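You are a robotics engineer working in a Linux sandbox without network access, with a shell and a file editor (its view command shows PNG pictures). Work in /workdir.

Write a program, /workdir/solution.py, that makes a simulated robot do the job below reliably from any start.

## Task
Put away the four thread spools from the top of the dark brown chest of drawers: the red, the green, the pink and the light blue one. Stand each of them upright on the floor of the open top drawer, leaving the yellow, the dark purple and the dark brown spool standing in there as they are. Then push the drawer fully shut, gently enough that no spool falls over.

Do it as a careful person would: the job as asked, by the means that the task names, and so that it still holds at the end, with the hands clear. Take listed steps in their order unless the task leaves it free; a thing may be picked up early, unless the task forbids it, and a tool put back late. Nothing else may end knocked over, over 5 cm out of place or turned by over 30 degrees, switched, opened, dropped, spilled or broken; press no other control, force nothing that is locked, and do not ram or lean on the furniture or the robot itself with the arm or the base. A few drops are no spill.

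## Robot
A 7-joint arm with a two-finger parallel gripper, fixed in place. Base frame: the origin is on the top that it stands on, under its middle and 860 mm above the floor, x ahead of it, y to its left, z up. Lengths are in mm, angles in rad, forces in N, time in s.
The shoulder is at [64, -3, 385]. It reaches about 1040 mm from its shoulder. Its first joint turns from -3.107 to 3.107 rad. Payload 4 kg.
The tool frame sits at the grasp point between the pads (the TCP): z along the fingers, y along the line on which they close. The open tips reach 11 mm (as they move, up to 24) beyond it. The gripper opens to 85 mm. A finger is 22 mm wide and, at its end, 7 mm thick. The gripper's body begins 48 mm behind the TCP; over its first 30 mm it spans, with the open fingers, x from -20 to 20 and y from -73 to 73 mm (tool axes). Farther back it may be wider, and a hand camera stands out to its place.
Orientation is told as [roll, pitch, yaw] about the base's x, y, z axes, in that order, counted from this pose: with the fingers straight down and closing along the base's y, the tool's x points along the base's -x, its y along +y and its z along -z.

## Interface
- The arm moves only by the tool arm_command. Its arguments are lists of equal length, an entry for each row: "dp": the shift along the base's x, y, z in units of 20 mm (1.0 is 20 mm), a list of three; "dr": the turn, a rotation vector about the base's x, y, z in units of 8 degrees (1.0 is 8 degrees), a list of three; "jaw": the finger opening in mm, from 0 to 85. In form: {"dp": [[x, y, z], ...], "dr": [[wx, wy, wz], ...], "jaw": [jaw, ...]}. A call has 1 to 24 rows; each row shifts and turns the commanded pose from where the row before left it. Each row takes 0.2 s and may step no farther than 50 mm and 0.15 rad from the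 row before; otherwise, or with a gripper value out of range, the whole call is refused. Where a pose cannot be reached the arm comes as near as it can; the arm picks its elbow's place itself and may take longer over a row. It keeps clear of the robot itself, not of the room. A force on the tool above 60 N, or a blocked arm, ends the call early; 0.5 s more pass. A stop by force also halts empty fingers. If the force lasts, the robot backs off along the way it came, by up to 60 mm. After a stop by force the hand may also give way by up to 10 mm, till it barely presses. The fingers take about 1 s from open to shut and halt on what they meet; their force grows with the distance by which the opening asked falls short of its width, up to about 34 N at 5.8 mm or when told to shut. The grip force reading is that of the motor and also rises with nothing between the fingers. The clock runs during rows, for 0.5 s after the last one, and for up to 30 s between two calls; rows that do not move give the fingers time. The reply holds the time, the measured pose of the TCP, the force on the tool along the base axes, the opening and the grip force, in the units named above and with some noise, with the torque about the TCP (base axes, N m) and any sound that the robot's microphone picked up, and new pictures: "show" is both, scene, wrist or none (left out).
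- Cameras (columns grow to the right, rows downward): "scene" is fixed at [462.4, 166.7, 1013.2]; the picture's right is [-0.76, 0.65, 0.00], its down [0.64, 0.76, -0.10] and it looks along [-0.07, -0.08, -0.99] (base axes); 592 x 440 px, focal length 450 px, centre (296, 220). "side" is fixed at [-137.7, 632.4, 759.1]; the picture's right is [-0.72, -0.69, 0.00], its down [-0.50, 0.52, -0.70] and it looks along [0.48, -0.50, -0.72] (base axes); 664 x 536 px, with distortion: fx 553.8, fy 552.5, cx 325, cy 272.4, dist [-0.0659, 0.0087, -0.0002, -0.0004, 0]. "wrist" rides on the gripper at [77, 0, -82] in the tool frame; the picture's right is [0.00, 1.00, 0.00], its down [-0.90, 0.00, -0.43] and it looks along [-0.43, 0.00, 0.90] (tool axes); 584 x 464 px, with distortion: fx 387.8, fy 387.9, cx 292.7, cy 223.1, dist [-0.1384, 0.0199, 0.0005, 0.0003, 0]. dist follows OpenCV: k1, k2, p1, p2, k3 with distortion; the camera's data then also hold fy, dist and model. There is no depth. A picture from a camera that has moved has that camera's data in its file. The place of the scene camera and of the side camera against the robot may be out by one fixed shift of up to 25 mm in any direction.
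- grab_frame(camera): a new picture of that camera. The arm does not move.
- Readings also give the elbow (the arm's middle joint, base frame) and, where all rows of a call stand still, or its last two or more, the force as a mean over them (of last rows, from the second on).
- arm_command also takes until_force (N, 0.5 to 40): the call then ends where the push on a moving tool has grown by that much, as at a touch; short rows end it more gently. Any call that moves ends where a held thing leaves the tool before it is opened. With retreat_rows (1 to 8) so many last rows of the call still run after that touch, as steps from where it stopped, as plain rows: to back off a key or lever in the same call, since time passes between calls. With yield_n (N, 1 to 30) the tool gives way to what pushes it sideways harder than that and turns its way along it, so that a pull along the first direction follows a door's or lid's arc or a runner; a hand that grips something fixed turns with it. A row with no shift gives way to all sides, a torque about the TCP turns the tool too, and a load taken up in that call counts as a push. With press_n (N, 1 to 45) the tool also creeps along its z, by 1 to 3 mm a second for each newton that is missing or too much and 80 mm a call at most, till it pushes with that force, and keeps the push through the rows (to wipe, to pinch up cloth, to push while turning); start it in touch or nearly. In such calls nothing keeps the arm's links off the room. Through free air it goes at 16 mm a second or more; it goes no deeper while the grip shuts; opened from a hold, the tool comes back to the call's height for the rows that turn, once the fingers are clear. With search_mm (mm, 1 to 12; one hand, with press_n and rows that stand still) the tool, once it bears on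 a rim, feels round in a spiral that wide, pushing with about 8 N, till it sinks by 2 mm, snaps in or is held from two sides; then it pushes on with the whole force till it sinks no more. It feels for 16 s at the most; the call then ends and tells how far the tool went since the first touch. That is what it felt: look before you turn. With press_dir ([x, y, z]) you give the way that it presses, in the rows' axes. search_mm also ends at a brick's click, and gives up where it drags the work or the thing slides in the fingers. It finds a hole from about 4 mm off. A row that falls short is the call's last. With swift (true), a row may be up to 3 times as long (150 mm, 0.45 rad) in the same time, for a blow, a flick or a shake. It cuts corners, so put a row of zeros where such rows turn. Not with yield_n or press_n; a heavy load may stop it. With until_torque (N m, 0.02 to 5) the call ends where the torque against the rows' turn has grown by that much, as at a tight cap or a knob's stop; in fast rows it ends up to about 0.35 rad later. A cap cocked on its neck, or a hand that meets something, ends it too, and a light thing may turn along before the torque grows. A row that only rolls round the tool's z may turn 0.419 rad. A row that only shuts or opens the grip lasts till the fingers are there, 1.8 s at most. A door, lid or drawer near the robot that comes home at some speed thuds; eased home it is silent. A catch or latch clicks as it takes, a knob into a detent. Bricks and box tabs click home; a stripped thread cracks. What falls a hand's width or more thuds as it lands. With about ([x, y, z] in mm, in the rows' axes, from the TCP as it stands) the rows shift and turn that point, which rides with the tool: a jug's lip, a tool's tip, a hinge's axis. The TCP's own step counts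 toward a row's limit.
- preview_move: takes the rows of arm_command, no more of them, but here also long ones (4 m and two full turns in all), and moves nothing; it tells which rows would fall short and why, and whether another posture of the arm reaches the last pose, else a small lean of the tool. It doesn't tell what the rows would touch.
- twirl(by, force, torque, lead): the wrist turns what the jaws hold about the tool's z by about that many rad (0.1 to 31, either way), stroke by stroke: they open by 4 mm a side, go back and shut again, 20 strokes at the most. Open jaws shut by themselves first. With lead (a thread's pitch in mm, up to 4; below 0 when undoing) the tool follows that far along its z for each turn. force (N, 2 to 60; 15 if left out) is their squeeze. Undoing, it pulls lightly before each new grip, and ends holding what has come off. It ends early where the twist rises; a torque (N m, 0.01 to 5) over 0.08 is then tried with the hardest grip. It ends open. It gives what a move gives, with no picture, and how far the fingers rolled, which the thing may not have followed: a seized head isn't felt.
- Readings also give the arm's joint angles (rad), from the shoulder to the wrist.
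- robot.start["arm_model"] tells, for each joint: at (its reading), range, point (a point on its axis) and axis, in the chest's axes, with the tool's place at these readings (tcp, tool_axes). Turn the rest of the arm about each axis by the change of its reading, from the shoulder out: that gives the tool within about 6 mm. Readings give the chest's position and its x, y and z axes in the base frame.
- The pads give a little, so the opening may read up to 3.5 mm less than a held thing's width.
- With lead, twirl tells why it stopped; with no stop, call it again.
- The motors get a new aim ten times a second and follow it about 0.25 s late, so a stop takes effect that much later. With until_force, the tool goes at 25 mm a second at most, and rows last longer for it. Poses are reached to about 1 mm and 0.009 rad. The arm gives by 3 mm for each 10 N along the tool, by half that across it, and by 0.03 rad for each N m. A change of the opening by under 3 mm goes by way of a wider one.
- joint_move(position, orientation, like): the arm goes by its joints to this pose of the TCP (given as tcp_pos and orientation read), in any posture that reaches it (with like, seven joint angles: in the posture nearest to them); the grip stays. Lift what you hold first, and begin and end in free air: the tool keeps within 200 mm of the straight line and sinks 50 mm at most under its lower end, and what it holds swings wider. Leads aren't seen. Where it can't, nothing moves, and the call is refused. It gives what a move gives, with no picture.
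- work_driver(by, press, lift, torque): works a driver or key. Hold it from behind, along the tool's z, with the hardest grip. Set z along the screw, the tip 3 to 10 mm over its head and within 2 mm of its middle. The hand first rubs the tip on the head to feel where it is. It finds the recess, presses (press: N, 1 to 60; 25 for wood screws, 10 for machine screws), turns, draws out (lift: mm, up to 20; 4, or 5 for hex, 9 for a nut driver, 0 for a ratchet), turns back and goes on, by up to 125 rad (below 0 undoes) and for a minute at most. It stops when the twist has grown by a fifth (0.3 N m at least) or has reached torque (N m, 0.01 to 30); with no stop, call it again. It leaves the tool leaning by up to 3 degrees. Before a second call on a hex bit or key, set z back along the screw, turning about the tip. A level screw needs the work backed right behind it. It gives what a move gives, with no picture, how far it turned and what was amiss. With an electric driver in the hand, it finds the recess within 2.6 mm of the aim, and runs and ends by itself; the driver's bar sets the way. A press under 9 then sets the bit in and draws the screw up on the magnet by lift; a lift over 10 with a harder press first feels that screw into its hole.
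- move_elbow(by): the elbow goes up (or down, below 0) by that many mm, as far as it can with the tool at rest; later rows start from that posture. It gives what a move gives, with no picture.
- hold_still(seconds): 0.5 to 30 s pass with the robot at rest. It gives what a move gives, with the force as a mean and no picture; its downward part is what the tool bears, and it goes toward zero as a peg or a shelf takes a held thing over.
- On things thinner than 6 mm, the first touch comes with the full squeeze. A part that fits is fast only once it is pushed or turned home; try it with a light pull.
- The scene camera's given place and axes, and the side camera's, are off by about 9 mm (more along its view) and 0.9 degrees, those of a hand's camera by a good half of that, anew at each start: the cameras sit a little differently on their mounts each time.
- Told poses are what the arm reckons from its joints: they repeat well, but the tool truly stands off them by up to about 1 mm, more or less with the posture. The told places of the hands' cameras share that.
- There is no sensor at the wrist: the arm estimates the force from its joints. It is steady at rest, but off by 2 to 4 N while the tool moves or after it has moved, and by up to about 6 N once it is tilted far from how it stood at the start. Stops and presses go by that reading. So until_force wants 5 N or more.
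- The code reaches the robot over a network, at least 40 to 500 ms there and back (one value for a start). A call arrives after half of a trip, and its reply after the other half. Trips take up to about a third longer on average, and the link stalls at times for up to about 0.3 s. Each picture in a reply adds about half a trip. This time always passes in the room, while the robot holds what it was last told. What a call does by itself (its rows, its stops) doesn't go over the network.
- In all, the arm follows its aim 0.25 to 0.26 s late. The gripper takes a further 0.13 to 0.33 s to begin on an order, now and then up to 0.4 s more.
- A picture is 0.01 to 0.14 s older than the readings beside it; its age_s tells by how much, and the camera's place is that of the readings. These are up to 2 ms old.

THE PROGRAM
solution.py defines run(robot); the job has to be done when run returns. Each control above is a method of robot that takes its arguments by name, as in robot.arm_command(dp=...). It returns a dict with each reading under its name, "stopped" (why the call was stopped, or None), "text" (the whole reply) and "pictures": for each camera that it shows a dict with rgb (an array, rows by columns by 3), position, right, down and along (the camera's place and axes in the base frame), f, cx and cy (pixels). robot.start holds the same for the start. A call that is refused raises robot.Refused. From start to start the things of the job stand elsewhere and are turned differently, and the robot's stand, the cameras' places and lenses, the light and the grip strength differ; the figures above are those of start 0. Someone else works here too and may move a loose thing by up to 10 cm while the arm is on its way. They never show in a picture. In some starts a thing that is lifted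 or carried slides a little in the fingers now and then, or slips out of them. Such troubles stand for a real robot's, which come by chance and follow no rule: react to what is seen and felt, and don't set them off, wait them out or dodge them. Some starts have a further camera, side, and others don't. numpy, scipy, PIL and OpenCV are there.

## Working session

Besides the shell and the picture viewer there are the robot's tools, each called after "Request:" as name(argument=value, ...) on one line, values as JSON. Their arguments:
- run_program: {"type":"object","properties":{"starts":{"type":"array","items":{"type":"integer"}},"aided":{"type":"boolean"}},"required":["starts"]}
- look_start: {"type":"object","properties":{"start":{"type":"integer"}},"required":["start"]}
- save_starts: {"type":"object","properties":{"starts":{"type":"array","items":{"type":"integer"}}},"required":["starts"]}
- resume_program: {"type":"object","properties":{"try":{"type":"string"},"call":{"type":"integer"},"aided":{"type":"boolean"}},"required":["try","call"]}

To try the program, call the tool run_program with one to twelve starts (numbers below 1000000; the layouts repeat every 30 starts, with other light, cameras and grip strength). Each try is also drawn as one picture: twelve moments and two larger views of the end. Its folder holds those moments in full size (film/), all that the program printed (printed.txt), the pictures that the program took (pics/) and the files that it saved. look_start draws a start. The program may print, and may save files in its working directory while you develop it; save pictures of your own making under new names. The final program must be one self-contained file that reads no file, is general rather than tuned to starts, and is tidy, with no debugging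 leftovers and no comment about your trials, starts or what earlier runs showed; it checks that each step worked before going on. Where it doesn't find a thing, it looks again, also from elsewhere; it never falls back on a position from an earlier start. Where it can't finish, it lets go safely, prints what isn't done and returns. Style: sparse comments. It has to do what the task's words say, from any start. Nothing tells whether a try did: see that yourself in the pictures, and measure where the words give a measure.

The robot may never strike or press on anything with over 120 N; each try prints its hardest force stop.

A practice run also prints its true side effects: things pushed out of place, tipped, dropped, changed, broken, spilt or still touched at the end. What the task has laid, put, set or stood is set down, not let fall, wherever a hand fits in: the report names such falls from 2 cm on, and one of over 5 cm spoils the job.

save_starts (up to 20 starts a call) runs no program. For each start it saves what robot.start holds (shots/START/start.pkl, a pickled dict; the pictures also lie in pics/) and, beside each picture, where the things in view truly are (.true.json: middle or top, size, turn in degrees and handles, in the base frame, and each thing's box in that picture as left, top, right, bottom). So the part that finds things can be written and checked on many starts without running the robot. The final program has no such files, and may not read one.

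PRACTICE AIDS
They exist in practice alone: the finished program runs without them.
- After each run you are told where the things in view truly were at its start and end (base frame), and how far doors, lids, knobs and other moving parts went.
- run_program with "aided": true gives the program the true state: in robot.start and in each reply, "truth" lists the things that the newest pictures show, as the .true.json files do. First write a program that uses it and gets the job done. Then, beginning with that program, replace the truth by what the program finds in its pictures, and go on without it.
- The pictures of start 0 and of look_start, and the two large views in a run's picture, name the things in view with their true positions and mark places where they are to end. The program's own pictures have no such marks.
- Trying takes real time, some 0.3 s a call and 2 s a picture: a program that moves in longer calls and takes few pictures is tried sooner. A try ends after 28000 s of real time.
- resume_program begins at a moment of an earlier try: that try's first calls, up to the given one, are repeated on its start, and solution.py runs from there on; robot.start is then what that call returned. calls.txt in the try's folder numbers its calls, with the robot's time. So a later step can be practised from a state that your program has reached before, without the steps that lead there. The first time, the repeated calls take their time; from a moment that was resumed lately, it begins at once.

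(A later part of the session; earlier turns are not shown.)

```bash
cd /workdir && cat dev/parts/d_room.py dev/parts/e_arm.py
```

```text
class Spool:
    def __init__(self, centre, axis=UP, colour=None):
        self.centre, self.axis, self.colour = np.array(centre, float), np.array(axis, float), colour
        self.evidence = 0

    @property
    def upright(self):
        return abs(self.axis[2]) > 0.7

    @property
    def inside(self):
        return self.centre[2] < 0

    @property
    def ground(self):
        return FLOOR if self.inside else 0.0


def corner_distance(*gaps):
    """Signed distance to a solid, from the signed gaps to its square sides."""
    outside = np.sqrt(sum(np.maximum(gap, 0) ** 2 for gap in gaps))
    return outside + np.minimum(np.maximum.reduce(gaps), 0)


def box_distance(xyz, *spans):
    return corner_distance(*(np.maximum(a - c, c - b) for c, (a, b) in zip(xyz, spans)))


def components(points):
    return np.ascontiguousarray(np.moveaxis(points, -1, 0), np.float32)


def hand_spheres(jaw):
    """Rows of (x, y, z, radius) in the tool frame; the first twelve are the pads."""
    tip, half = finger_tip(jaw), jaw / 2
    pads = [(x, s * (half + 6.5), tip - back, 7.5)
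            for x in (-5, 5) for s in (-1, 1) for back in (6, 19, 32)]
    links = [(x, s * y, z, 13.5) for x in (-7, 7) for s in (-1, 1)
             for y, z in ((half + 16, tip - 42), (half / 2 + 37, tip / 2 - 59), (55, -76))]
    palm = [(0, y, z, 23) for y in (-24, 0, 24) for z in (-68, -92)]
    body = [(0, 0, z, 42) for z in (-122, -145, -170, -200, -230)] + [(0, 0, -270, 50), (0, 0, -310, 60)]
    extras = [(85, 0, -96, 26), (55, 0, -116, 12), (-42, 0, -93, 20), (-42, 0, -110, 20),
              (66, -33, -152, 19), (66, 0, -152, 19), (66, 33, -152, 19)]
    return np.array(pads + links + palm + body + extras, float)


class Room:
    """What stands around the hand."""

    def __init__(self, chest):
        self.chest, self.out, self.kettle, self.spools = chest, 300.0, None, []

    def furniture_distance(self, points, lift=0.0):
        """With lift, the top and the drawer's floor count as that much lower."""
        u, v, z = components(self.chest.local(points))
        at, raised = (np.abs(u), v, z), (np.abs(u), v, z + np.float32(lift))
        face = self.out + FRONT_SHUT
        back, front = face - 382, face - FRONT_THICK
        return np.minimum.reduce([
            box_distance((at[0], v, np.where(z > 0, raised[2], z)),
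                         (-1e3, HALF_LENGTH), (-DEPTH, 0), (-SLAB, 0)),
            box_distance(raised, (-1e3, 440), (back, front), (-900, FLOOR)),
            box_distance(at, (-1e3, 452), (front, face), (-250, FRONT_TOP)),
            box_distance(at, (-1e3, 440), (front - 10, front), (-250, WALL_TOP)),
            box_distance(at, (HALF_INSIDE, 440), (back, front), (-250, WALL_TOP)),
            box_distance(at, (-1e3, 452), (-DEPTH, back), (-900, -SLAB)),
            box_distance(at, (430, 452), (-DEPTH, -30), (-900, -SLAB)),
            box_distance(at, (222, 258), (face, face + 30), (-155, -119)),
            v + DEPTH - 35])

    def kettle_distance(self, points):
        if self.kettle is None:
            return np.full(points.shape[:-1], 1e3, np.float32)
        x, y, z = at = components(self.kettle.local(points))
        radial = np.hypot(x, y)
        switch = 0.5 * x - 0.866 * y, 0.866 * x + 0.5 * y, z
        return np.minimum.reduce([
            corner_distance(radial - 82 + 0.095 * z, z - 222, -z),
            corner_distance(radial - 90, z - 24, -z),
            box_distance(at, (-28, 2), (-15, 15), (200, 239)),
            box_distance(at, (60, 142), (-13, 13), (46, 208)),
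            box_distance(at, (-90, -50), (-22, 22), (175, 214)),
            box_distance(switch, (80, 132), (-16, 16), (28, 48))])

    def distance(self, points, lift=0.0, ignore=None):
        x, y, z = at = components(points)
        gaps = [self.furniture_distance(points, lift), self.kettle_distance(points),
                box_distance(at, (-120, 130), (-125, 215), (0, 102)),
                corner_distance(np.hypot(x - 60, y) - 65, z - 450), np.hypot(x + 60, y - 165) - 45]
        for spool in self.spools:
            if spool is not ignore:
                offset = at - np.float32(spool.centre).reshape((3,) + (1,) * x.ndim)
                along = np.tensordot(np.float32(spool.axis), offset, 1)
                radial = np.sqrt(np.maximum((offset ** 2).sum(0) - along ** 2, 0))
                gaps.append(corner_distance(radial - RADIUS, np.abs(along) - HEIGHT / 2))
        return np.minimum.reduce(gaps)

    def clearance(self, poses, jaw, held=None, ignore=None):
        """Gap between the hand, with the spool that it holds, and the rest, for each pose."""
        spheres = hand_spheres(jaw)
        lift = np.where(np.arange(len(spheres)) < 24, 28.0, 0.0)
        if held is not None:
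            load = [np.r_[held.centre + s * held.axis, 17] for s in (-12, 0, 12)]
            spheres, lift = np.vstack([spheres] + load), np.r_[lift, [28.0] * 3]
        points = poses[..., None, :3] + spheres[:, :3] @ np.swapaxes(tool_axes(poses), -1, -2)
        return (self.distance(points, lift, ignore) - spheres[:, 3]).min(-1)

    def bears(self, spool):
        """Whether a spool's place lies on the top or on the drawer's floor."""
        u, v, _ = self.chest.local(spool.centre)
        if spool.inside:
            return abs(u) < HALF_INSIDE and self.out - 394 < v < self.out - 44
        return abs(u) < HALF_LENGTH + 6 and -DEPTH < v < 6 and self.kettle_distance(spool.centre[None])[0] > 3

    def in_sight(self, view, points):
        """Which points are in the picture and not behind furniture or the kettle."""
        way = view.eye - points
        steps = np.arange(10, 380, 12.0)[:, None]
        line = points[..., None, :] + way[..., None, :] * steps
        gap = np.minimum(self.furniture_distance(line), self.kettle_distance(line))
        past = steps[:, 0] > np.linalg.norm(view.eye - points, axis=-1)[..., None]
        return view.sees(points) & ((gap > 0) | past).all(-1)


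def densify(path, step=12.0):
    """Poses along a path, spaced so that no part of the hand jumps far."""
    parts = [path[:1]]
    for a, b in zip(path, path[1:]):
        count = int(stride(a, b) / step) + 1
        parts.append(np.linspace(a, b, count + 1)[1:])
    return np.vstack(parts)


def stride(a, b):
    d = np.abs(np.asarray(b) - a)
    return np.maximum.reduce([np.linalg.norm(d[..., :3], axis=-1), 110 * d[..., 3], 260 * d[..., 4]])


class Arm:
    """The arm's kinematics and its moves."""

    def __init__(self, robot):
        self.robot, self.reading, self.jaw = robot, robot.start, robot.start["grip_width"]
        model = robot.start["arm_model"]
        turn, shift = np.array(robot.start["chest axes"]).T, np.array(robot.start["chest position"])
        self.zero, self.limits = np.array(model["at"]), np.array(model["range"])
        self.pivots = np.array(model["point"]) @ turn.T + shift
        self.hinges = np.array(model["axis"]) @ turn.T
        self.hinges /= np.linalg.norm(self.hinges, axis=1, keepdims=True)
        self.tool = (turn @ model["tcp"] + shift,
                     Rotation.from_matrix(turn @ np.array(model["tool_axes"]).T).as_matrix())

    @property
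    def joints(self):
        return np.array(self.reading["joint angles"])

    @property
    def axes(self):
        return Rotation.from_euler("xyz", self.reading["orientation"]).as_matrix() @ LEVEL

    @property
    def pose(self):
        axes = self.axes
        heading = np.arctan2(axes[0, 1], -axes[1, 1])
        return np.r_[self.reading["tcp_pos"], heading, np.arctan2(-axes[2, 0], -axes[2, 2])]

    def forward(self, joints):
        turns = Rotation.from_rotvec(self.hinges * (joints - self.zero)[:, None]).as_matrix()
        turn, shift, pivots, hinges = np.eye(3), np.zeros(3), [], []
        for pivot, hinge, step in zip(self.pivots, self.hinges, turns):
            pivots.append(turn @ pivot + shift)
            hinges.append(turn @ hinge)
            turn = turn @ step
            shift = pivots[-1] - turn @ pivot
        return turn @ self.tool[0] + shift, turn @ self.tool[1], np.array(pivots), np.array(hinges)

    def solve(self, joints, pose, rounds, elbow_up=False):
        """Joints for a pose by least motion, as the arm takes them, and what is left over."""
        goal = tool_axes(pose)
        for _ in range(rounds):
            tcp, axes, pivots, hinges = self.forward(joints)
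            error = np.r_[pose[:3] - tcp, 300 * Rotation.from_matrix(goal @ axes.T).as_rotvec()]
            if np.linalg.norm(error) < 1.5:
                break
            jacobian = np.vstack([np.cross(hinges, tcp - pivots).T, 300 * hinges.T])
            jacobian[:, 2] *= not elbow_up
            step = jacobian.T @ np.linalg.solve(jacobian @ jacobian.T + 25 * np.eye(6), error)
            joints = joints + step * min(1, 0.4 / np.abs(step).max())
        return joints, np.linalg.norm(error), pivots

    def posture(self, pose):
        bearing = np.arctan2(pose[1], pose[0] - self.pivots[0, 0])
        guess = np.array([bearing, 0.6, 0, 1.5, 0, 1.0, wrap(pose[3] - bearing)])
        return self.solve(guess, pose, 60, elbow_up=True)[0]

    def within_reach(self, poses):
        wrist = poses[..., :3] - 310 * tool_axes(poses)[..., 2]
        far = np.linalg.norm(wrist - self.pivots[1], axis=-1)
        return (far > 262) & (far < 722) & (np.hypot(*(wrist - self.pivots[1]).T[:2]).T > 200)

    def track(self, joints, path, room):
        """The joints at the end of a path, or None if the arm cannot follow it freely."""
        links = []
        for pose in densify(path, 30.0):
            joints, error, pivots = self.solve(joints, pose, 5)
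            spare = np.minimum(joints - self.limits[:, 0], self.limits[:, 1] - joints)
            if error > 1.5 or spare.min() < 0.06:
                return None
            links.append(np.linspace(pivots[3], pivots[5], 6))
        return joints if room.distance(np.array(links)).min() > 65 else None

    def rows(self, path, speed):
        """Command rows along a path of poses, easing in and out of each leg."""
        poses = []
        for a, b in zip(path, path[1:]):
            length = max(stride(a, b), 240 * abs(b[3] - a[3]) * speed / 150)
            if length > 0.3:
                count = int(np.ceil(length / (0.2 * speed))) + 2 * (length > 0.1 * speed)
                pace = np.minimum(np.minimum(np.arange(count), np.arange(count)[::-1]) + 1, 3)
                poses += [a + (b - a) * part for part in np.cumsum(pace) / pace.sum()]
        poses = np.array(poses or [path[-1]])
        axes = np.concatenate([self.axes[None], tool_axes(poses)])
        shifts = np.diff(np.vstack([self.pose[:3], poses[:, :3]]), axis=0) / 20
        turns = Rotation.from_matrix(axes[1:] @ np.swapaxes(axes[:-1], 1, 2)).as_rotvec()
        return shifts, turns / np.radians(8)

    def follow(self, path, speed=150.0, **options):
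        """Go along a path that begins at the present pose; tells whether it got to the end."""
        shifts, turns = self.rows(np.array(path), speed)
        for part in np.array_split(np.arange(len(shifts)), -(-len(shifts) // 24)):
            self.reading = self.robot.arm_command(dp=shifts[part].tolist(), dr=turns[part].tolist(),
                                                  jaw=[self.jaw] * len(part), **options)
            if self.reading["stopped"]:
                return False
        return np.linalg.norm(self.pose[:3] - path[-1][:3]) < 6

    def move(self, goal, speed=150.0, **options):
        start, goal = self.pose, np.array(goal, float)
        goal[3] = start[3] + wrap(goal[3] - start[3])
        return self.follow([start, goal], speed, **options)

    def shift(self, by, speed=150.0, **options):
        return self.move(self.pose + np.r_[by, 0, 0], speed, **options)

    def set_jaw(self, jaw):
        self.jaw = float(jaw)
        self.reading = self.robot.arm_command(dp=[[0, 0, 0]], dr=[[0, 0, 0]], jaw=[self.jaw])

    def swing_to(self, pose):
        """Go by the joints to the elbow-up posture of a pose in free air."""
        angles = Rotation.from_matrix(tool_axes(pose) @ LEVEL).as_euler("xyz")
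        self.reading = self.robot.joint_move(position=pose[:3].tolist(), orientation=angles.tolist(),
                                             like=self.posture(pose).tolist())
```

```bash
cd /workdir && cat dev/parts/f_see.py
```

```text
def sideways(axis):
    """Two unit vectors square to an axis and to each other."""
    first = np.cross(axis, [1.0, 0, 0] if abs(axis[0]) < 0.8 else [0, 1.0, 0])
    first /= np.linalg.norm(first)
    return np.array([first, np.cross(axis, first)])


def end_face(view, centre, axis=UP):
    """The middle of the bore, if a spool's end face lies about there; else None."""
    flat = ring(32)[:, :2]
    basis = sideways(axis)
    spokes, radii = flat @ basis, np.arange(0, 8, 0.2)
    for _ in range(3):
        profile = view.sample(view.light, centre + spokes[:, None] * radii[:, None])
        rise = np.exp(profile[:, 4:]) - np.exp(profile[:, :-4])
        weight = np.maximum(rise - 0.5 * rise.max(1, keepdims=True), 0) + 1e-9
        edge = weight @ radii[2:-2] / weight.sum(1)
        design, trust = np.c_[flat, np.ones(len(flat))], np.ones(len(flat))
        for _ in range(4):
            fit = np.linalg.lstsq(design * trust[:, None], edge * trust, rcond=None)[0]
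            trust = 1 / np.hypot(1, (design @ fit - edge) / 0.3)
        centre = centre + fit[:2] @ basis
    disc = centre + spokes[:, None] * np.array([1.5, 6.5, 9, 11.5, 17.5])[:, None]
    colours = view.sample(view.log, disc)
    light = colours.mean(2)
    face = np.median(colours[:, 1:4], (0, 1))
    good = (2.9 < fit[2] < 4.9 and np.mean(trust > 0.5) > 0.6
            and view.sees(disc[:, :4]).mean() > 0.9
            and face.mean() - np.median(light[:, 0]) > 0.22
            and np.mean(np.abs(light[:, 1:4] - face.mean()) < 0.25) > 0.88
            and -0.1 < face[0] - face[2] < 0.35
            and np.mean(np.linalg.norm(colours[:, 4] - colours[:, 3], axis=1) > 0.07) > 0.6)
    return centre if good else None


def thread_points(view, spool):
    """Points on the thread that the camera sees past the nearer flange."""
    axis = spool.axis * np.sign(spool.axis @ (view.eye - spool.centre))
    spokes = np.repeat(ring(36)[:, :2] @ sideways(axis), 9, axis=0)
    along = np.tile(np.linspace(-16, 16, 9), 36)[:, None]
    points = spool.centre + 12.8 * spokes + along * axis
    way = view.eye - points
    way /= np.linalg.norm(way, axis=1, keepdims=True)
    at_flange = points + way * (19.5 - along) / np.maximum(way @ axis, 0.01)[:, None]
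    clear = np.linalg.norm(at_flange - spool.centre - 19.5 * axis, axis=1) > RADIUS + 3
    return points[clear & ((spokes * way).sum(1) > 0.15) & view.sees(points)]


def tone_miss(chroma, name):
    """How far a chroma lies from a thread's, which blur may wash out towards its surroundings."""
    dull = np.float32([0.08, -0.08])
    tone = np.float32(THREADS[name]) - dull
    part = np.clip((chroma - dull) @ tone / (tone @ tone), 0.35, 1.4)
    return np.linalg.norm(chroma - dull - part[..., None] * tone, axis=-1)


def thread_colour(view, spool):
    """The thread's colour or None, and the number of pixels that tell it."""
    points = thread_points(view, spool)
    if len(points) < 10:
        return None, 0
    area = cv2.contourArea(cv2.convexHull(view.project(points).astype(np.float32)))
    chroma = np.median(view.sample(view.chroma, points), 0)
    name = min(THREADS, key=lambda name: tone_miss(chroma, name))
    return (name, area) if area > 60 and tone_miss(chroma, name) < 0.3 else (None, 0)


def standing_spools(view, chest):
    """The upright spools in a picture, on the top and in the drawer."""
    pattern = soft(np.hypot(*np.mgrid[-9:10, -9:10]), BORE - 1, BORE + 1)
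    found = []
    for ground, span in ((0.0, (-DEPTH - 20, 70)), (FLOOR, (-130, 330))):
        us, vs = np.arange(-540, 540), np.arange(*span)
        plane = chest.world(lattice(us, vs, [ground + HEIGHT])).reshape(len(us), len(vs), 3)
        match = cv2.matchTemplate(view.sample(view.light, plane), pattern, cv2.TM_CCOEFF_NORMED)
        peaks = (match > 0.62) & (match == cv2.dilate(match, np.ones((15, 15))))
        for centre in plane[9:-9, 9:-9][peaks & (view.sample(view.free, plane[9:-9, 9:-9]) > 0.99)]:
            centre = end_face(view, centre)
            if centre is not None:
                spool = Spool(centre - UP * HEIGHT / 2)
                spool.colour, spool.evidence = thread_colour(view, spool)
                found.append(spool)
    return found


def calibrate(views, chest):
    """The hand camera's shift and turn on its mount, from spools seen from several sides."""
    tops, sightings = [], []
    for index, view in enumerate(views):
        for spool in standing_spools(view, chest):
            top = spool.centre + UP * HEIGHT / 2
            near = [i for i, other in enumerate(tops) if np.linalg.norm(other - top) < 30]
            if not near:
                tops.append(top)
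            sightings.append((index, near[0] if near else len(tops) - 1,
                              view.rays(view.project(top))[0] @ view.axes))
    if len(sightings) <= len(tops):
        return np.zeros(6)
    which, seen, rays = (np.array(column) for column in zip(*sightings))
    eyes, axes = (np.array(column) for column in zip(*(view.told for view in views)))
    tops, count = np.array(tops), 6 + 3 * len(views)
    spread = np.r_[[4.0] * 3, [0.008] * 3, [0.0025] * (count - 6)]

    def misfit(x):
        mount, wobble = np.split(x[:count] * spread, [6])
        turned = axes @ Rotation.from_rotvec(mount[3:] + wobble.reshape(-1, 3)).as_matrix()
        way = np.einsum("nij,nj->ni", turned[which], rays)
        eye, top = (eyes + axes @ mount[:3])[which], tops[seen]
        hit = eye + way * ((top[:, 2] - eye[:, 2]) / way[:, 2])[:, None]
        miss = ((hit - top)[:, :2] - x[count:].reshape(-1, 2)[seen]).ravel() / 0.4
        return np.r_[np.sign(miss) * np.sqrt(4 * np.log1p(miss ** 2 / 4)), x[:count]]

    return least_squares(misfit, np.zeros(count + 2 * len(tops))).x[:6] * spread[:6]


def edge_offset(view, middle, normal, reach):
    """Where dark wood gives way to something lighter or of another hue, along a normal."""
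    offsets = np.arange(-reach - 6, reach + 7.0)
    strip = np.linspace(-20, 20, 9)[:, None, None] * np.cross(UP, normal)
    points = middle + strip + offsets[:, None] * normal
    seen = view.sees(points).all(0)
    light, warmth = (np.median(view.sample(image, points), 0) for image in (view.light, view.warmth))
    kernel = np.r_[np.linspace(0.4, 1, 6), 0, -np.linspace(1, 0.4, 6)] / 4.2
    step = np.convolve(light, kernel, "valid") + np.abs(np.convolve(warmth, kernel, "valid"))
    inner = np.convolve(warmth, np.maximum(-kernel, 0), "valid")
    step *= (np.convolve(~seen, np.ones(13), "valid") == 0) & (inner > 0.15) & (inner < 0.62)
    return offsets[6:-6][step.argmax()] if step.max() > 0.3 else None


def refine_chest(views, chest):
    """The chest's frame fitted to the front edge and the ends of its top."""
    edges = [((u, 0.0), (0, 1)) for u in range(-360, 400, 45)]
    edges += [((s * HALF_LENGTH, v), (s, 0)) for s in (-1, 1) for v in range(-390, -40, 45)]
    for reach in (75, 25, 8):
        points, normals, places = [], [], []
        for view in views:
            for place, normal in edges:
                place, normal = np.r_[place, 0.0], np.r_[normal, 0.0]
                if (chest.local(view.eye) - place) @ normal > 0:
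                    place[2] = -SLAB
                offset = edge_offset(view, chest.world(place), chest.turn @ normal, reach)
                if offset is not None:
                    points.append(chest.world(place + offset * normal))
                    normals.append(normal)
                    places.append(place)
        if not points:
            return None

        def misfit(x):
            return ((Frame(*x).local(points) - places) * normals).sum(1)

        x = np.r_[chest.origin[:2], chest.yaw]
        for loss in ("soft_l1", "cauchy"):
            x = least_squares(misfit, x, loss=loss, f_scale=2, x_scale=[1, 1, 0.003]).x
        chest = Frame(*x)
    support = np.abs(normals)[np.abs(misfit(x)) < 4].sum(0)
    return chest if support[0] >= 4 and support[1] >= 10 else None


def drawer_opening(views, chest):
    """How far the drawer stands out, from the top edge of its front; None if not seen."""
    found = []
    for view in views:
        for u in range(-360, 400, 45):
            middle = chest.world([u, 230 + FRONT_SHUT, FRONT_TOP])
            offset = edge_offset(view, middle, chest.turn[:, 1], 125)
            if offset is not None and chest.local(view.eye)[1] < 230 + offset:
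                beyond = middle + np.outer(offset + np.arange(6, 30), chest.turn[:, 1])
                if np.median(view.sample(view.warmth, beyond)) > 0.6:
                    found.append(230 + offset)
    return float(np.median(found)) if len(found) >= 4 else None


def locate_kettle(views, chest):
    """The kettle's frame, x along its handle, from its black parts; None if there is none."""
    blacks = [soft(view.warmth, 0.24, 0.12) * soft(view.light, 4.6, 4.3) * view.free for view in views]

    def blackness(points, normals=None):
        total, weight = 0, 0
        for view, black in zip(views, blacks):
            seen = view.sample(view.free, points)
            if normals is not None:
                seen = seen * (((view.eye - points) * normals).sum(-1) > 0)
            total = total + (view.sample(black, points) * (seen > 0)).sum(-1)
            weight = weight + seen.sum(-1)
        return total / (weight + 0.3 * points.shape[-2])

    spokes = ring(24)
    lid = np.vstack([spokes * 56, spokes[::2] * 30]) + UP * 214
    centres = chest.world(lattice(np.arange(-200, 420, 12), np.arange(-380, -50, 12), [0]))
    for step in (3, 1, 0):
        at = centres[:, None]
        score = (blackness(at + lid) - blackness(at + spokes * 72 + UP * 212)
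                 + blackness(at + spokes * 85 + UP * 20, spokes) - blackness(at + spokes * 97, spokes))
        centre = centres[score.argmax()]
        centres = centre + step * lattice(range(-4, 5), range(-4, 5), [0])
    if score.max() < 0.6:
        return None
    parts = np.array([(100, 0, 196), (115, 0, 190), (124, 0, 165), (126, 0, 130), (127, 0, 95),
                      (112, 0, 62), (55, -95, 42), (60, -104, 42)])
    yaws = np.radians(np.arange(0, 360, 2))

    def turned(extra):
        return blackness(centre + parts @ np.swapaxes(spin(yaws + extra), 1, 2))

    score = turned(0) - (turned(0.2) + turned(-0.2)) / 2
    return Frame(*centre[:2], yaws[np.convolve(np.tile(score, 3), np.ones(5), "same")[180:360].argmax()])
```

```bash
cd /workdir && cat dev/parts/g_job.py; cat dev/rec.py dev/logs.py dev/truth.py dev/viz.py dev/t_survey.py
```

```text
# Poses to look from, in the chest's frame.
OVER_DRAWER = [(40, 150, 290, 0.3, -0.1), (270, 140, 290, -0.5, -0.2)]
OVER_TOP = [(370, -170, 310, 0.0, -0.3), (230, -190, 380, 0.1, -0.2), (120, -160, 330, 0.0, 0.0),
            (200, -40, 330, 1.2, -0.1)]
HOVER, GRIP_HEIGHT, ROOMY = 75.0, 29.0, 20.0


def along_tool(pose, distance):
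    moved = np.array(pose, float)
    moved[..., :3] += distance * tool_axes(moved)[..., 2]
    return moved


def raised(pose, by):
    return pose + np.array([0, 0, by, 0, 0])


class Job:
    def __init__(self, robot):
        self.robot, self.arm, self.room = robot, Arm(robot), None
        self.mount, self.cast = np.zeros(6), np.zeros(3)
        self.target, self.held = None, None

    # Looking

    def snap(self):
        view = View(self.robot.grab_frame(camera="wrist")["pictures"]["wrist"])
        view.correct(self.mount)
        view.balance(self.cast)
        view.mask_fingers(self.arm.pose[:3], self.arm.axes, self.arm.reading["grip_width"])
        return view

    def note(self, view):
        """Enter the spools that stand in a picture into the room, and return them."""
        room, seen = self.room, []
        for new in standing_spools(view, room.chest):
            if not room.bears(new) or not room.in_sight(view, new.centre + UP * HEIGHT / 2):
                continue
            spool = next((s for s in room.spools if np.linalg.norm(s.centre - new.centre) < 20), new)
            if spool is new:
                room.spools.append(new)
            spool.centre, spool.axis = new.centre, UP
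            if new.evidence > spool.evidence:
                spool.colour, spool.evidence = new.colour, new.evidence
            seen.append(spool)
        sure = {s.colour for s in seen if s.evidence > 400}
        room.spools = [s for s in room.spools if s in seen or s.colour not in sure or s.evidence < 150]
        return seen

    def lookout(self, local):
        chest = self.room.chest
        return np.r_[chest.world(local[:3]), chest.yaw + local[3], local[4]]

    def tour(self, lookouts):
        views = []
        for local in lookouts:
            if self.travel(self.lookout(local)):
                views.append(self.snap())
        return views

    def get_bearings(self):
        arm = self.arm
        arm.set_jaw(85)
        arm.shift(UP * (380 - arm.pose[2]))
        chest, _ = locate_chest([View(self.robot.start["pictures"]["scene"])])
        self.room = room = Room(chest)
        start, hub = arm.pose, self.lookout((60, 110, 380, 0.3, 0))
        bearings = [np.arctan2(p[1], p[0] - arm.pivots[0, 0]) for p in (start, hub)]
        arm.follow([start, np.r_[hub[:3], start[3] + bearings[1] - bearings[0], 0]])
        arm.swing_to(hub)
        views = self.tour(OVER_DRAWER + OVER_TOP)
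        floor = chest.world(lattice(range(-150, 330, 15), range(60, 200, 15), [FLOOR]))
        greys = np.vstack([v.sample(v.log, floor)[v.sees(floor)] for v in views[:2]])
        self.cast = np.median(greys - greys.mean(1, keepdims=True), 0) - [0.02, 0.01, -0.03]
        for view in views:
            view.balance(self.cast)
        self.mount = calibrate(views, chest)
        for view in views:
            view.correct(self.mount)
        room.chest = refine_chest(views, chest)
        room.out = drawer_opening(views, room.chest)
        room.kettle = locate_kettle(views, room.chest)
        for view in views:
            self.note(view)

    # Moving

    def routes(self, start, goal):
        """Paths between two poses in free air, the shorter ones first."""
        chest, paths = self.room.chest, []
        turn = wrap(goal[3] - start[3])
        for end in (start[3] + turn, start[3] + turn - np.sign(turn) * 2 * np.pi):
            goal = np.r_[goal[:3], end, goal[4]]
            paths.append([start, goal])
            for height in (60, 100, 180, 290, 350):
                a, b = (raised(p, max(height - p[2], 0)) for p in (start, goal))
                paths.append([start, a, b, goal])
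                us = [chest.local(p[:3])[0] for p in (a, b)]
                for u in (us[0], us[1], 100):
                    via = chest.world([np.clip(u, -100, 400), 110, max(a[2], b[2])])
                    ways = [np.r_[via, a[3:]]], [np.r_[via, b[3:]]], [np.r_[via, a[3:]], np.r_[via, b[3:]]]
                    paths += [[start, a, *way, b, goal] for way in ways]
        paths = [np.array(path) for path in paths]
        return sorted(paths, key=lambda p: stride(p[:-1], p[1:]).sum() + 20 * len(p))

    def route(self, joints, start, goal, jaw, held=None, onward=None):
        """The shortest path with room to spare, and the joints after it and any onward poses."""
        room = self.room
        ignore = self.target if held else None
        wanted = min(ROOMY, room.clearance(np.array([start, goal]), jaw, held, ignore).min() - 1)
        for path in self.routes(start, goal):
            poses = densify(path)
            if self.arm.within_reach(poses[len(poses) // 8:]).all() \
                    and room.clearance(poses, jaw, held, ignore).min() >= wanted:
                whole = np.vstack([path] + [path[-1] + (pose - goal) for pose in onward or []])
                end = self.arm.track(joints, whole, room)
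                if end is not None:
                    return path, end
        return None, None

    def travel(self, goal, onward=None):
        arm = self.arm
        path, _ = self.route(arm.joints, arm.pose, goal, arm.jaw, self.held, onward)
        print('travel', goal.round(2), None if path is None else len(path))
        return path is not None and arm.follow(path, 110 if self.held else 170)

    # Planning

    def grasps(self, spool):
        """Grasp poses for a spool, the best first."""
        turns = lattice(np.radians(np.arange(0, 360, 15)), np.radians([0, -8, 8, -16, 16, -24, 24, 32]))
        poses = np.c_[np.tile(spool.centre, (len(turns), 1)), turns]
        poses[:, 2] = spool.ground + GRIP_HEIGHT
        poses = along_tool(poses, 0)
        poses = poses[self.arm.within_reach(poses) & self.arm.within_reach(along_tool(poses, -HOVER))]
        way = np.stack([along_tool(poses, -d) for d in np.linspace(0, HOVER, 7)], 1)
        gap = self.room.clearance(way, WIDE, ignore=spool).min(1)
        bearing = np.arctan2(poses[:, 1], poses[:, 0] - self.arm.pivots[0, 0])
        merit = np.minimum(gap, 26) - 14 * np.abs(poses[:, 4]) - 1.5 * np.abs(wrap(poses[:, 3] - bearing))
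        order = np.argsort(-merit)
        return poses[order][gap[order] > 4]

    def settings(self, held, tilt, heading):
        """Poses that stand the held spool on the drawer's floor, the best first."""
        room, chest = self.room, self.room.chest
        spots = chest.world(lattice(range(-200, 380, 15), np.arange(50, room.out - 90, 15), [FLOOR + HEIGHT / 2]))
        others = np.array([s.centre for s in room.spools if s.inside and s is not self.target] + [UP * 1e4])
        apart = np.linalg.norm(spots[:, None] - others, axis=2).min(1)
        local = chest.local(spots)
        worth = np.minimum(apart, 90) - 0.15 * np.abs(local[:, 1] - (room.out - 40) / 2) - 0.02 * np.abs(local[:, 0] - 80)
        chosen = []
        for i in np.argsort(-worth):
            if apart[i] > 50 and all(np.linalg.norm(spots[i] - spots[j]) > 28 for j in chosen):
                chosen.append(i)
        index, turns = lattice(chosen[:24], chest.yaw + np.radians(np.arange(0, 360, 30))).T
        index = index.astype(int)
        poses = np.c_[spots[index], turns, np.full(len(turns), tilt)]
        poses[:, :3] -= tool_axes(poses) @ held.centre
        way = np.stack([raised(poses, z) for z in np.linspace(0, 280, 12)], 1)
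        gap = room.clearance(way, WIDE, held, self.target).min(1)
        merit = np.minimum(gap, 28) + 0.5 * worth[index] - 2 * np.abs(wrap(turns - heading))
        order = np.argsort(-merit)
        return poses[order][(gap[order] > 8) & self.arm.within_reach(poses[order])]

    def plan_setting(self, joints, start, held):
        for pose in self.settings(held, start[4], start[3])[:12]:
            if self.route(joints, start, raised(pose, 35), HEIGHT, held, [pose])[0] is not None:
                return pose
        return None

    def plan_grasp(self, spool):
        arm = self.arm
        for grasp in self.grasps(spool)[:30]:
            hover = along_tool(grasp, -HOVER)
            path, joints = self.route(arm.joints, arm.pose, hover, WIDE, None, [grasp, hover])
            if path is not None and self.plan_setting(joints, hover, in_hand(spool, grasp)) is not None:
                return grasp
        return None

    # Handling

    def pick_up(self, spool):
        arm, room = self.arm, self.room
        self.target = spool
        grasp = self.plan_grasp(spool)
        if grasp is None:
            raise Trouble("no way to reach the %s spool" % spool.colour)
        print(spool.colour, spool.centre.round(1), 'grasp', grasp.round(2), room.clearance(grasp, WIDE, None, spool))
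        arm.jaw, planned = WIDE, spool.centre
        if not self.travel(along_tool(grasp, -HOVER), [grasp]):
            return False
        if spool not in self.note(self.snap()):
            if spool in room.spools:
                room.spools.remove(spool)
            print('gone')
            return False
        print('  hover shift', (spool.centre - planned).round(1))
        grasp[:3] += spool.centre - planned
        if np.linalg.norm(spool.centre - planned) > 8:
            return False
        arm.move(along_tool(grasp, -HOVER))
        arm.move(along_tool(grasp, -40), 80)
        ok = arm.move(grasp, 40, until_force=9)
        planned = spool.centre
        seen = spool in self.note(self.snap())
        print('  at grasp', ok, seen, (spool.centre - planned).round(1), (arm.pose - grasp).round(2))
        if ok:
            arm.set_jaw(HOLD)
            print('  width', arm.reading["grip_width"], arm.reading["finger_force"])
        if not ok or not 23 < arm.reading["grip_width"] < 30:
            arm.set_jaw(WIDE)
            arm.move(along_tool(grasp, -HOVER), 60)
            return False
        self.held = in_hand(spool, arm.pose)
        room.spools.remove(spool)
        self.snap()
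        ok = arm.move(along_tool(grasp, -HOVER), 60)
        self.snap()
        return True

    def set_down(self):
        arm = self.arm
        pose = self.plan_setting(arm.joints, arm.pose, self.held) if arm.reading["grip_width"] > 23 else None
        if pose is None or not self.travel(raised(pose, 35), [pose]):
            print('  LOST', arm.reading["text"][:300]); self.snap(); self.held = None
            raise Trouble('lost')
        self.note(self.snap())
        arm.move(raised(pose, -8), 20, until_force=6)
        print('  touch', (arm.pose - pose).round(1), arm.reading["grip_width"], arm.reading["wrist_force"], arm.reading["stopped"] is not None)
        self.snap()
        arm.set_jaw(WIDE - 6)
        self.held = None
        arm.shift(UP * 80, 70)
        print('  standing', [(s.colour, s.centre.round()) for s in self.note(self.snap())])

    def shut_drawer(self):
        arm, room = self.arm, self.room
        start = self.lookout((-20, room.out + 45, -72, np.pi / 2, 0.5))
        arm.jaw = 30
        if not self.travel(start):
            raise Trouble("no way to the drawer's front")
        self.snap()
        for k in range(9):
            arm.shift(-room.chest.turn[:, 1] * 45, 25, until_force=25)
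            print('  push', room.chest.local(arm.pose[:3]).round(1), arm.reading["wrist_force"], arm.reading["stopped"], arm.reading["text"].split("chest axes")[1].split("\n")[1:])
            if arm.reading["stopped"]:
                break
        self.snap()
        arm.shift(room.chest.turn[:, 1] * 60, 40)
        self.snap()
        arm.shift(UP * 150)
        self.snap()

    def work(self):
        self.get_bearings()
        print([(s.colour, round(s.evidence), s.centre.round()) for s in self.room.spools], self.room.out)
        for _ in range(12):
            waiting = [s for s in self.room.spools if not s.inside]
            if not waiting:
                break
            spool = max(waiting, key=lambda s: self.room.chest.local(s.centre)[1])
            if self.pick_up(spool):
                self.set_down()
        self.shut_drawer()


def in_hand(spool, pose):
    """A spool as it lies in the tool frame of a pose."""
    axes = tool_axes(pose)
    return Spool((spool.centre - pose[:3]) @ axes, spool.axis @ axes, spool.colour)


def run(robot):
    np.set_printoptions(suppress=True)
    Job(robot).work()


import pickle as _pickle, traceback as _tb
_run = run
class _Rec:
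    def __init__(s, robot):
        s.r = robot; s.start = robot.start; s.Refused = robot.Refused; s.log = [('start', {}, s.pack(robot.start))]; s.tag=None
    def pack(s, r):
        r = dict(r)
        r['pictures'] = {k: dict(v, rgb=cv2.imencode('.png', v['rgb'])[1]) for k, v in (r.get('pictures') or {}).items()}
        return r
    def __getattr__(s, name):
        def call(**kw):
            r = getattr(s.r, name)(**kw); s.log.append((name, kw, s.pack(r)))
            if r.get('stopped') and 'changed by as much' not in r['stopped']: print('   [call %d %s stopped: %s]' % (len(s.log)-1, name, r['stopped']))
            return r
        return call
def run(robot):
    rec = _Rec(robot)
    try: _run(rec)
    except Exception: print(_tb.format_exc())
    _pickle.dump(rec.log, open('log.pkl', 'wb'))
import pickle, cv2, numpy as np
def load(path):
    L=pickle.load(open(path+'/log.pkl','rb'))
    for n,kw,r in L:
        for p in r['pictures'].values(): p['rgb']=cv2.imdecode(p['rgb'],1)
    return L
def wrist(L):
    out=[];last=None
    for i,(n,kw,r) in enumerate(L):
        if 'tcp_pos' in r: last=r
        if 'wrist' in r['pictures'] and i: out.append((i,r['pictures']['wrist'],last))
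    return out
import json, numpy as np, pickle
def load(s):
    d=pickle.load(open(f'/workdir/shots/{s}/start.pkl','rb'))
    t=json.load(open(f'/workdir/shots/{s}/pics/000_scene.true.json'))['things']
    ins=[x for x in t if x['name']=='top chest drawer inside'][0]
    a=(np.radians(ins['yaw']-180)+np.pi)%(2*np.pi)-np.pi; R=np.array([[np.cos(a),-np.sin(a),0],[np.sin(a),np.cos(a),0],[0,0,1]])
    mid=np.array(ins['top'])*[1,1,0]-R@[0,193,0]   # point u=0,v=0
    sp=np.array([x['centre'] for x in t if x['name']=='thread spool'][:4])
    return d,a,R,mid,sp
import numpy as np, cv2, pickle
def grid(ims,n,path,size=None):
    if size is not None: ims=[cv2.resize(i,size,interpolation=cv2.INTER_CUBIC) for i in ims]
    ims=list(ims)
    while len(ims)%n: ims.append(np.zeros_like(ims[0]))
    cv2.imwrite(path,cv2.cvtColor(np.vstack([np.hstack(ims[i:i+n]) for i in range(0,len(ims),n)]),cv2.COLOR_RGB2BGR))
def proj(c,P):
    P=np.asarray(P,float); d=P-c['position']; z=d@c['along']; x=d@c['right']/z; y=d@c['down']/z
    if 'dist' in c:
        k1,k2,p1,p2,k3=c['dist']; r=x*x+y*y; g=1+r*(k1+r*(k2+r*k3))
        x,y=x*g+2*p1*x*y+p2*(r+2*x*x),y*g+p1*(r+2*y*y)+2*p2*x*y
    return np.stack([c['f']*x+c['cx'],c.get('fy',c['f'])*y+c['cy']],-1)
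import sys,time,glob; sys.path.insert(0,'/workdir/dev')
exec(''.join(open(f).read() for f in sorted(glob.glob('dev/parts/[a-f]_*.py'))))
import truth,logs
def mkview(p,r):
    v=View(p); v.mask_fingers(np.array(r['tcp_pos']),Rotation.from_euler('xyz',r['orientation']).as_matrix()@LEVEL,r['grip_width']); return v
if __name__=='__main__':
  for path in sys.argv[1:]:
    s=int(path.split('start')[1]); d,a,R,mid,sp=truth.load(s%30); o=mid+R@[0,110,0]; T=Frame(*o[:2],a)
    S=np.vstack([sp,T.world([[210,123,-195],[-60,53,-195],[-170,143,-195]])]); names=['red','green','light blue','pink','yellow','dark purple','dark brown']
    L=logs.load(path); t=time.time()
    chest,_=locate_chest([View(L[0][2]['pictures']['scene'])])
    V=[mkview(p,r) for i,p,r in logs.wrist(L)][:6]
    m=calibrate(V,chest)
    for v in V: v.correct(m)
    chest=refine_chest(V,chest); out=drawer_opening(V,chest); k=locate_kettle(V,chest)
    print(path,'mount',m[:3].round(1),m[3:].round(4),'chest',T.local(chest.origin)[:2].round(1),round(wrap(chest.yaw-a),4),'out',out,'kettle',(T.local(k.origin)-[268,-230,0])[:2].round(1),round(wrap(k.yaw-a-np.pi),2),'t',round(time.time()-t,1))
    for v in V:
        o=[]
        for x in standing_spools(v,chest):
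            i=np.linalg.norm(S-x.centre,axis=1).argmin(); P=thread_points(v,x)
            o.append('%d:%s%s%s'%(i,(x.centre-S[i])[:2].round(1),'' if x.colour==names[i] else x.colour,np.median(v.sample(v.chroma,P),0).round(2) if len(P)>9 else ''))
        print('    ',*o)
```

View /workdir/start0/pics/000_scene.png

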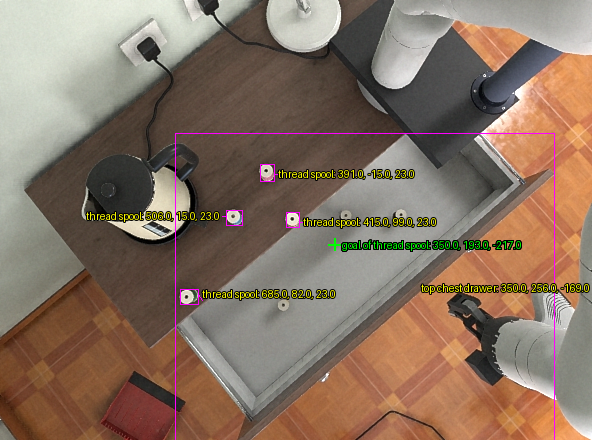

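```bash
cd /workdir && ls runs/007_start0 runs/007_start0/film; cat runs/007_start0/printed.txt; head -30 runs/007_start0/calls.txt; nproc; free -g
```

```text
runs/007_start0:
calls.txt
film
film.png
log.pkl
pics
printed.txt
solution.py

runs/007_start0/film:
00_0s.png
01_14s.png
02_34s.png
03_47s.png
04_60s.png
05_72s.png
06_93s.png
07_107s.png
08_123s.png
09_140s.png
10_166s.png
11_176s.png
travel [395.  240.  290.    0.3  -0.1] 2
travel [625.  230.  290.   -0.5  -0.2] 2
travel [725.  -80.  310.    0.   -0.3] 2
travel [ 585.  -100.   380.     0.1   -0.2] 2
travel [475. -70. 330.   0.   0.] 2
travel [555.   50.  330.    1.2  -0.1] 2
[('pink', 457, array([389., -16.,  22.])), ('red', 289, array([413.,  98.,  22.])), ('light blue', 504, array([504.,  14.,  22.])), ('dark brown', 183, array([ 178.,  252., -194.])), ('dark purple', 147, array([ 288.,  162., -194.])), ('yellow', 147, array([ 559.,  231., -194.])), ('green', 256, array([683.,  81.,  22.]))] 301.0
red [413.3  98.   22.5] grasp [413.32  98.02  29.     0.26   0.  ] 34.77172088623047
travel [413.32  98.02 104.     0.26   0.  ] 2
  hover shift [ 0.3 -0.3  0. ]
  at grasp True True [0.2 0.2 0. ] [-0.44 -0.26 -0.1  -0.   -0.  ]
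  width 27.2 26.9
travel [ 431.69  233.66 -153.      0.52    0.  ] 4
  touch [-0.4 -0.1 -0.5 -0.   0. ] 27.2 [0.1, 0.3, 0.3] True
  standing [('red', array([ 432.,  234., -194.]))]
green [683.   80.8  22.5] grasp [683.02  80.8   29.     0.     0.  ] 34.77172088623047
travel [683.02  80.8  104.     0.     0.  ] 4
  hover shift [ 0.5 -0.4  0. ]
  at grasp True True [0.  0.1 0. ] [-0.1   0.2  -0.3   0.01 -0.  ]
  width 27.9 29.4
travel [ 342.37  234.55 -152.8    -0.     -0.  ] 4
  touch [ 0.1  0.2 -0.6 -0.   0. ] 27.9 [-1.1, 0.5, -0.9] True
  standing [('green', array([ 343.,  234., -194.]))]
light blue [504.2  14.1  22.5] grasp [504.2   14.09  29.     6.02  -0.14] 25.529640197753906
travel [494.11  16.79 103.27   6.02  -0.14] 4
  hover shift [ 0.5 -0.6  0. ]
  at grasp True True [0.  0.2 0. ] [-0.58 -0.06 -0.1  -6.28  0.  ]
  width 27.9 30.8
travel [ 656.97  234.19 -152.6     5.76   -0.14] 4
  touch [ 1.  -0.2 -0.4 -6.3 -0. ] 27.9 [0.7, 0.4, 0.7] True
  standing [('light blue', array([ 658.,  232., -194.]))]
pink [389.2 -15.8  22.5] grasp [389.16 -15.83  29.     0.     0.  ] 28.77172088623047
travel [389.16 -15.83 104.     0.     0.  ] 4
  hover shift [ 0.4 -0.3  0. ]
  at grasp True True [ 0.6 -0.1  0. ] [-0.35  0.06  0.5   0.   -0.  ]
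  width 26.0 32.7
travel [ 266.22  279.6  -152.9    -0.      0.  ] 4
  touch [-0.6 -0.6 -0.7  0.   0. ] 26.0 [0.3, 1.8, 0.1] True
  standing [('dark brown', array([ 179.,  252., -194.])), ('pink', array([ 267.,  278., -194.])), ('green', array([ 342.,  234., -194.]))]
travel [327.5  455.4  -72.     1.57   0.5 ] 4
  push [-20.2 311.  -70.8] [-1.4, 13.2, -6.0] None []
  push [-20.3 268.1 -70.9] [-0.2, 14.2, -6.0] None []
  push [-20.2 223.8 -70.7] [0.9, 15.4, -4.9] None []
  push [-20.3 178.7 -70.7] [-1.6, 15.3, -2.9] None []
  push [-19.9 134.7 -70.8] [-1.9, 15.8, -3.8] None []
  push [-20.1  89.2 -70.7] [-4.2, 15.1, -0.7] None []
  push [-19.9  44.  -71. ] [-3.4, 15.6, 0.1] None []
  push [-19.7  10.3 -70.6] [-7.7, 30.2, 1.9] None ['heard: click']
  push [-14.    9.  -74.6] [0.4, 1.1, -2.7] stopped in row 9: the force on the tool changed by as much as was asked; the commanded pose now lies on the row's line, as far along as the tool got ["stopped in row 9: the force on the tool changed by as much as was asked; the commanded pose now lies on the row's line, as far along as the tool got"]
1 0.8 s arm_command
2 2.4 s arm_command
3 6.0 s arm_command
4 13.5 s joint_move
5 15.1 s arm_command
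6 15.2 s grab_frame
7 17.7 s arm_command
8 17.7 s grab_frame
9 20.8 s arm_command
10 20.9 s grab_frame
11 22.9 s arm_command
12 23.0 s grab_frame
13 24.9 s arm_command
14 25.0 s grab_frame
15 28.0 s arm_command
16 28.1 s grab_frame
17 32.9 s arm_command
18 33.0 s grab_frame
19 34.0 s arm_command
20 35.6 s arm_command
21 37.9 s arm_command
22 38.0 s grab_frame
23 39.8 s arm_command
24 39.9 s grab_frame
25 42.3 s arm_command
26 42.4 s grab_frame
27 47.3 s arm_command
28 47.4 s grab_frame
29 50.7 s arm_command
30 50.7 s grab_frame
2
               total        used        free      shared  buff/cache   available
Mem:               3           0           3           0           0           3
Swap:              0           0           0
```

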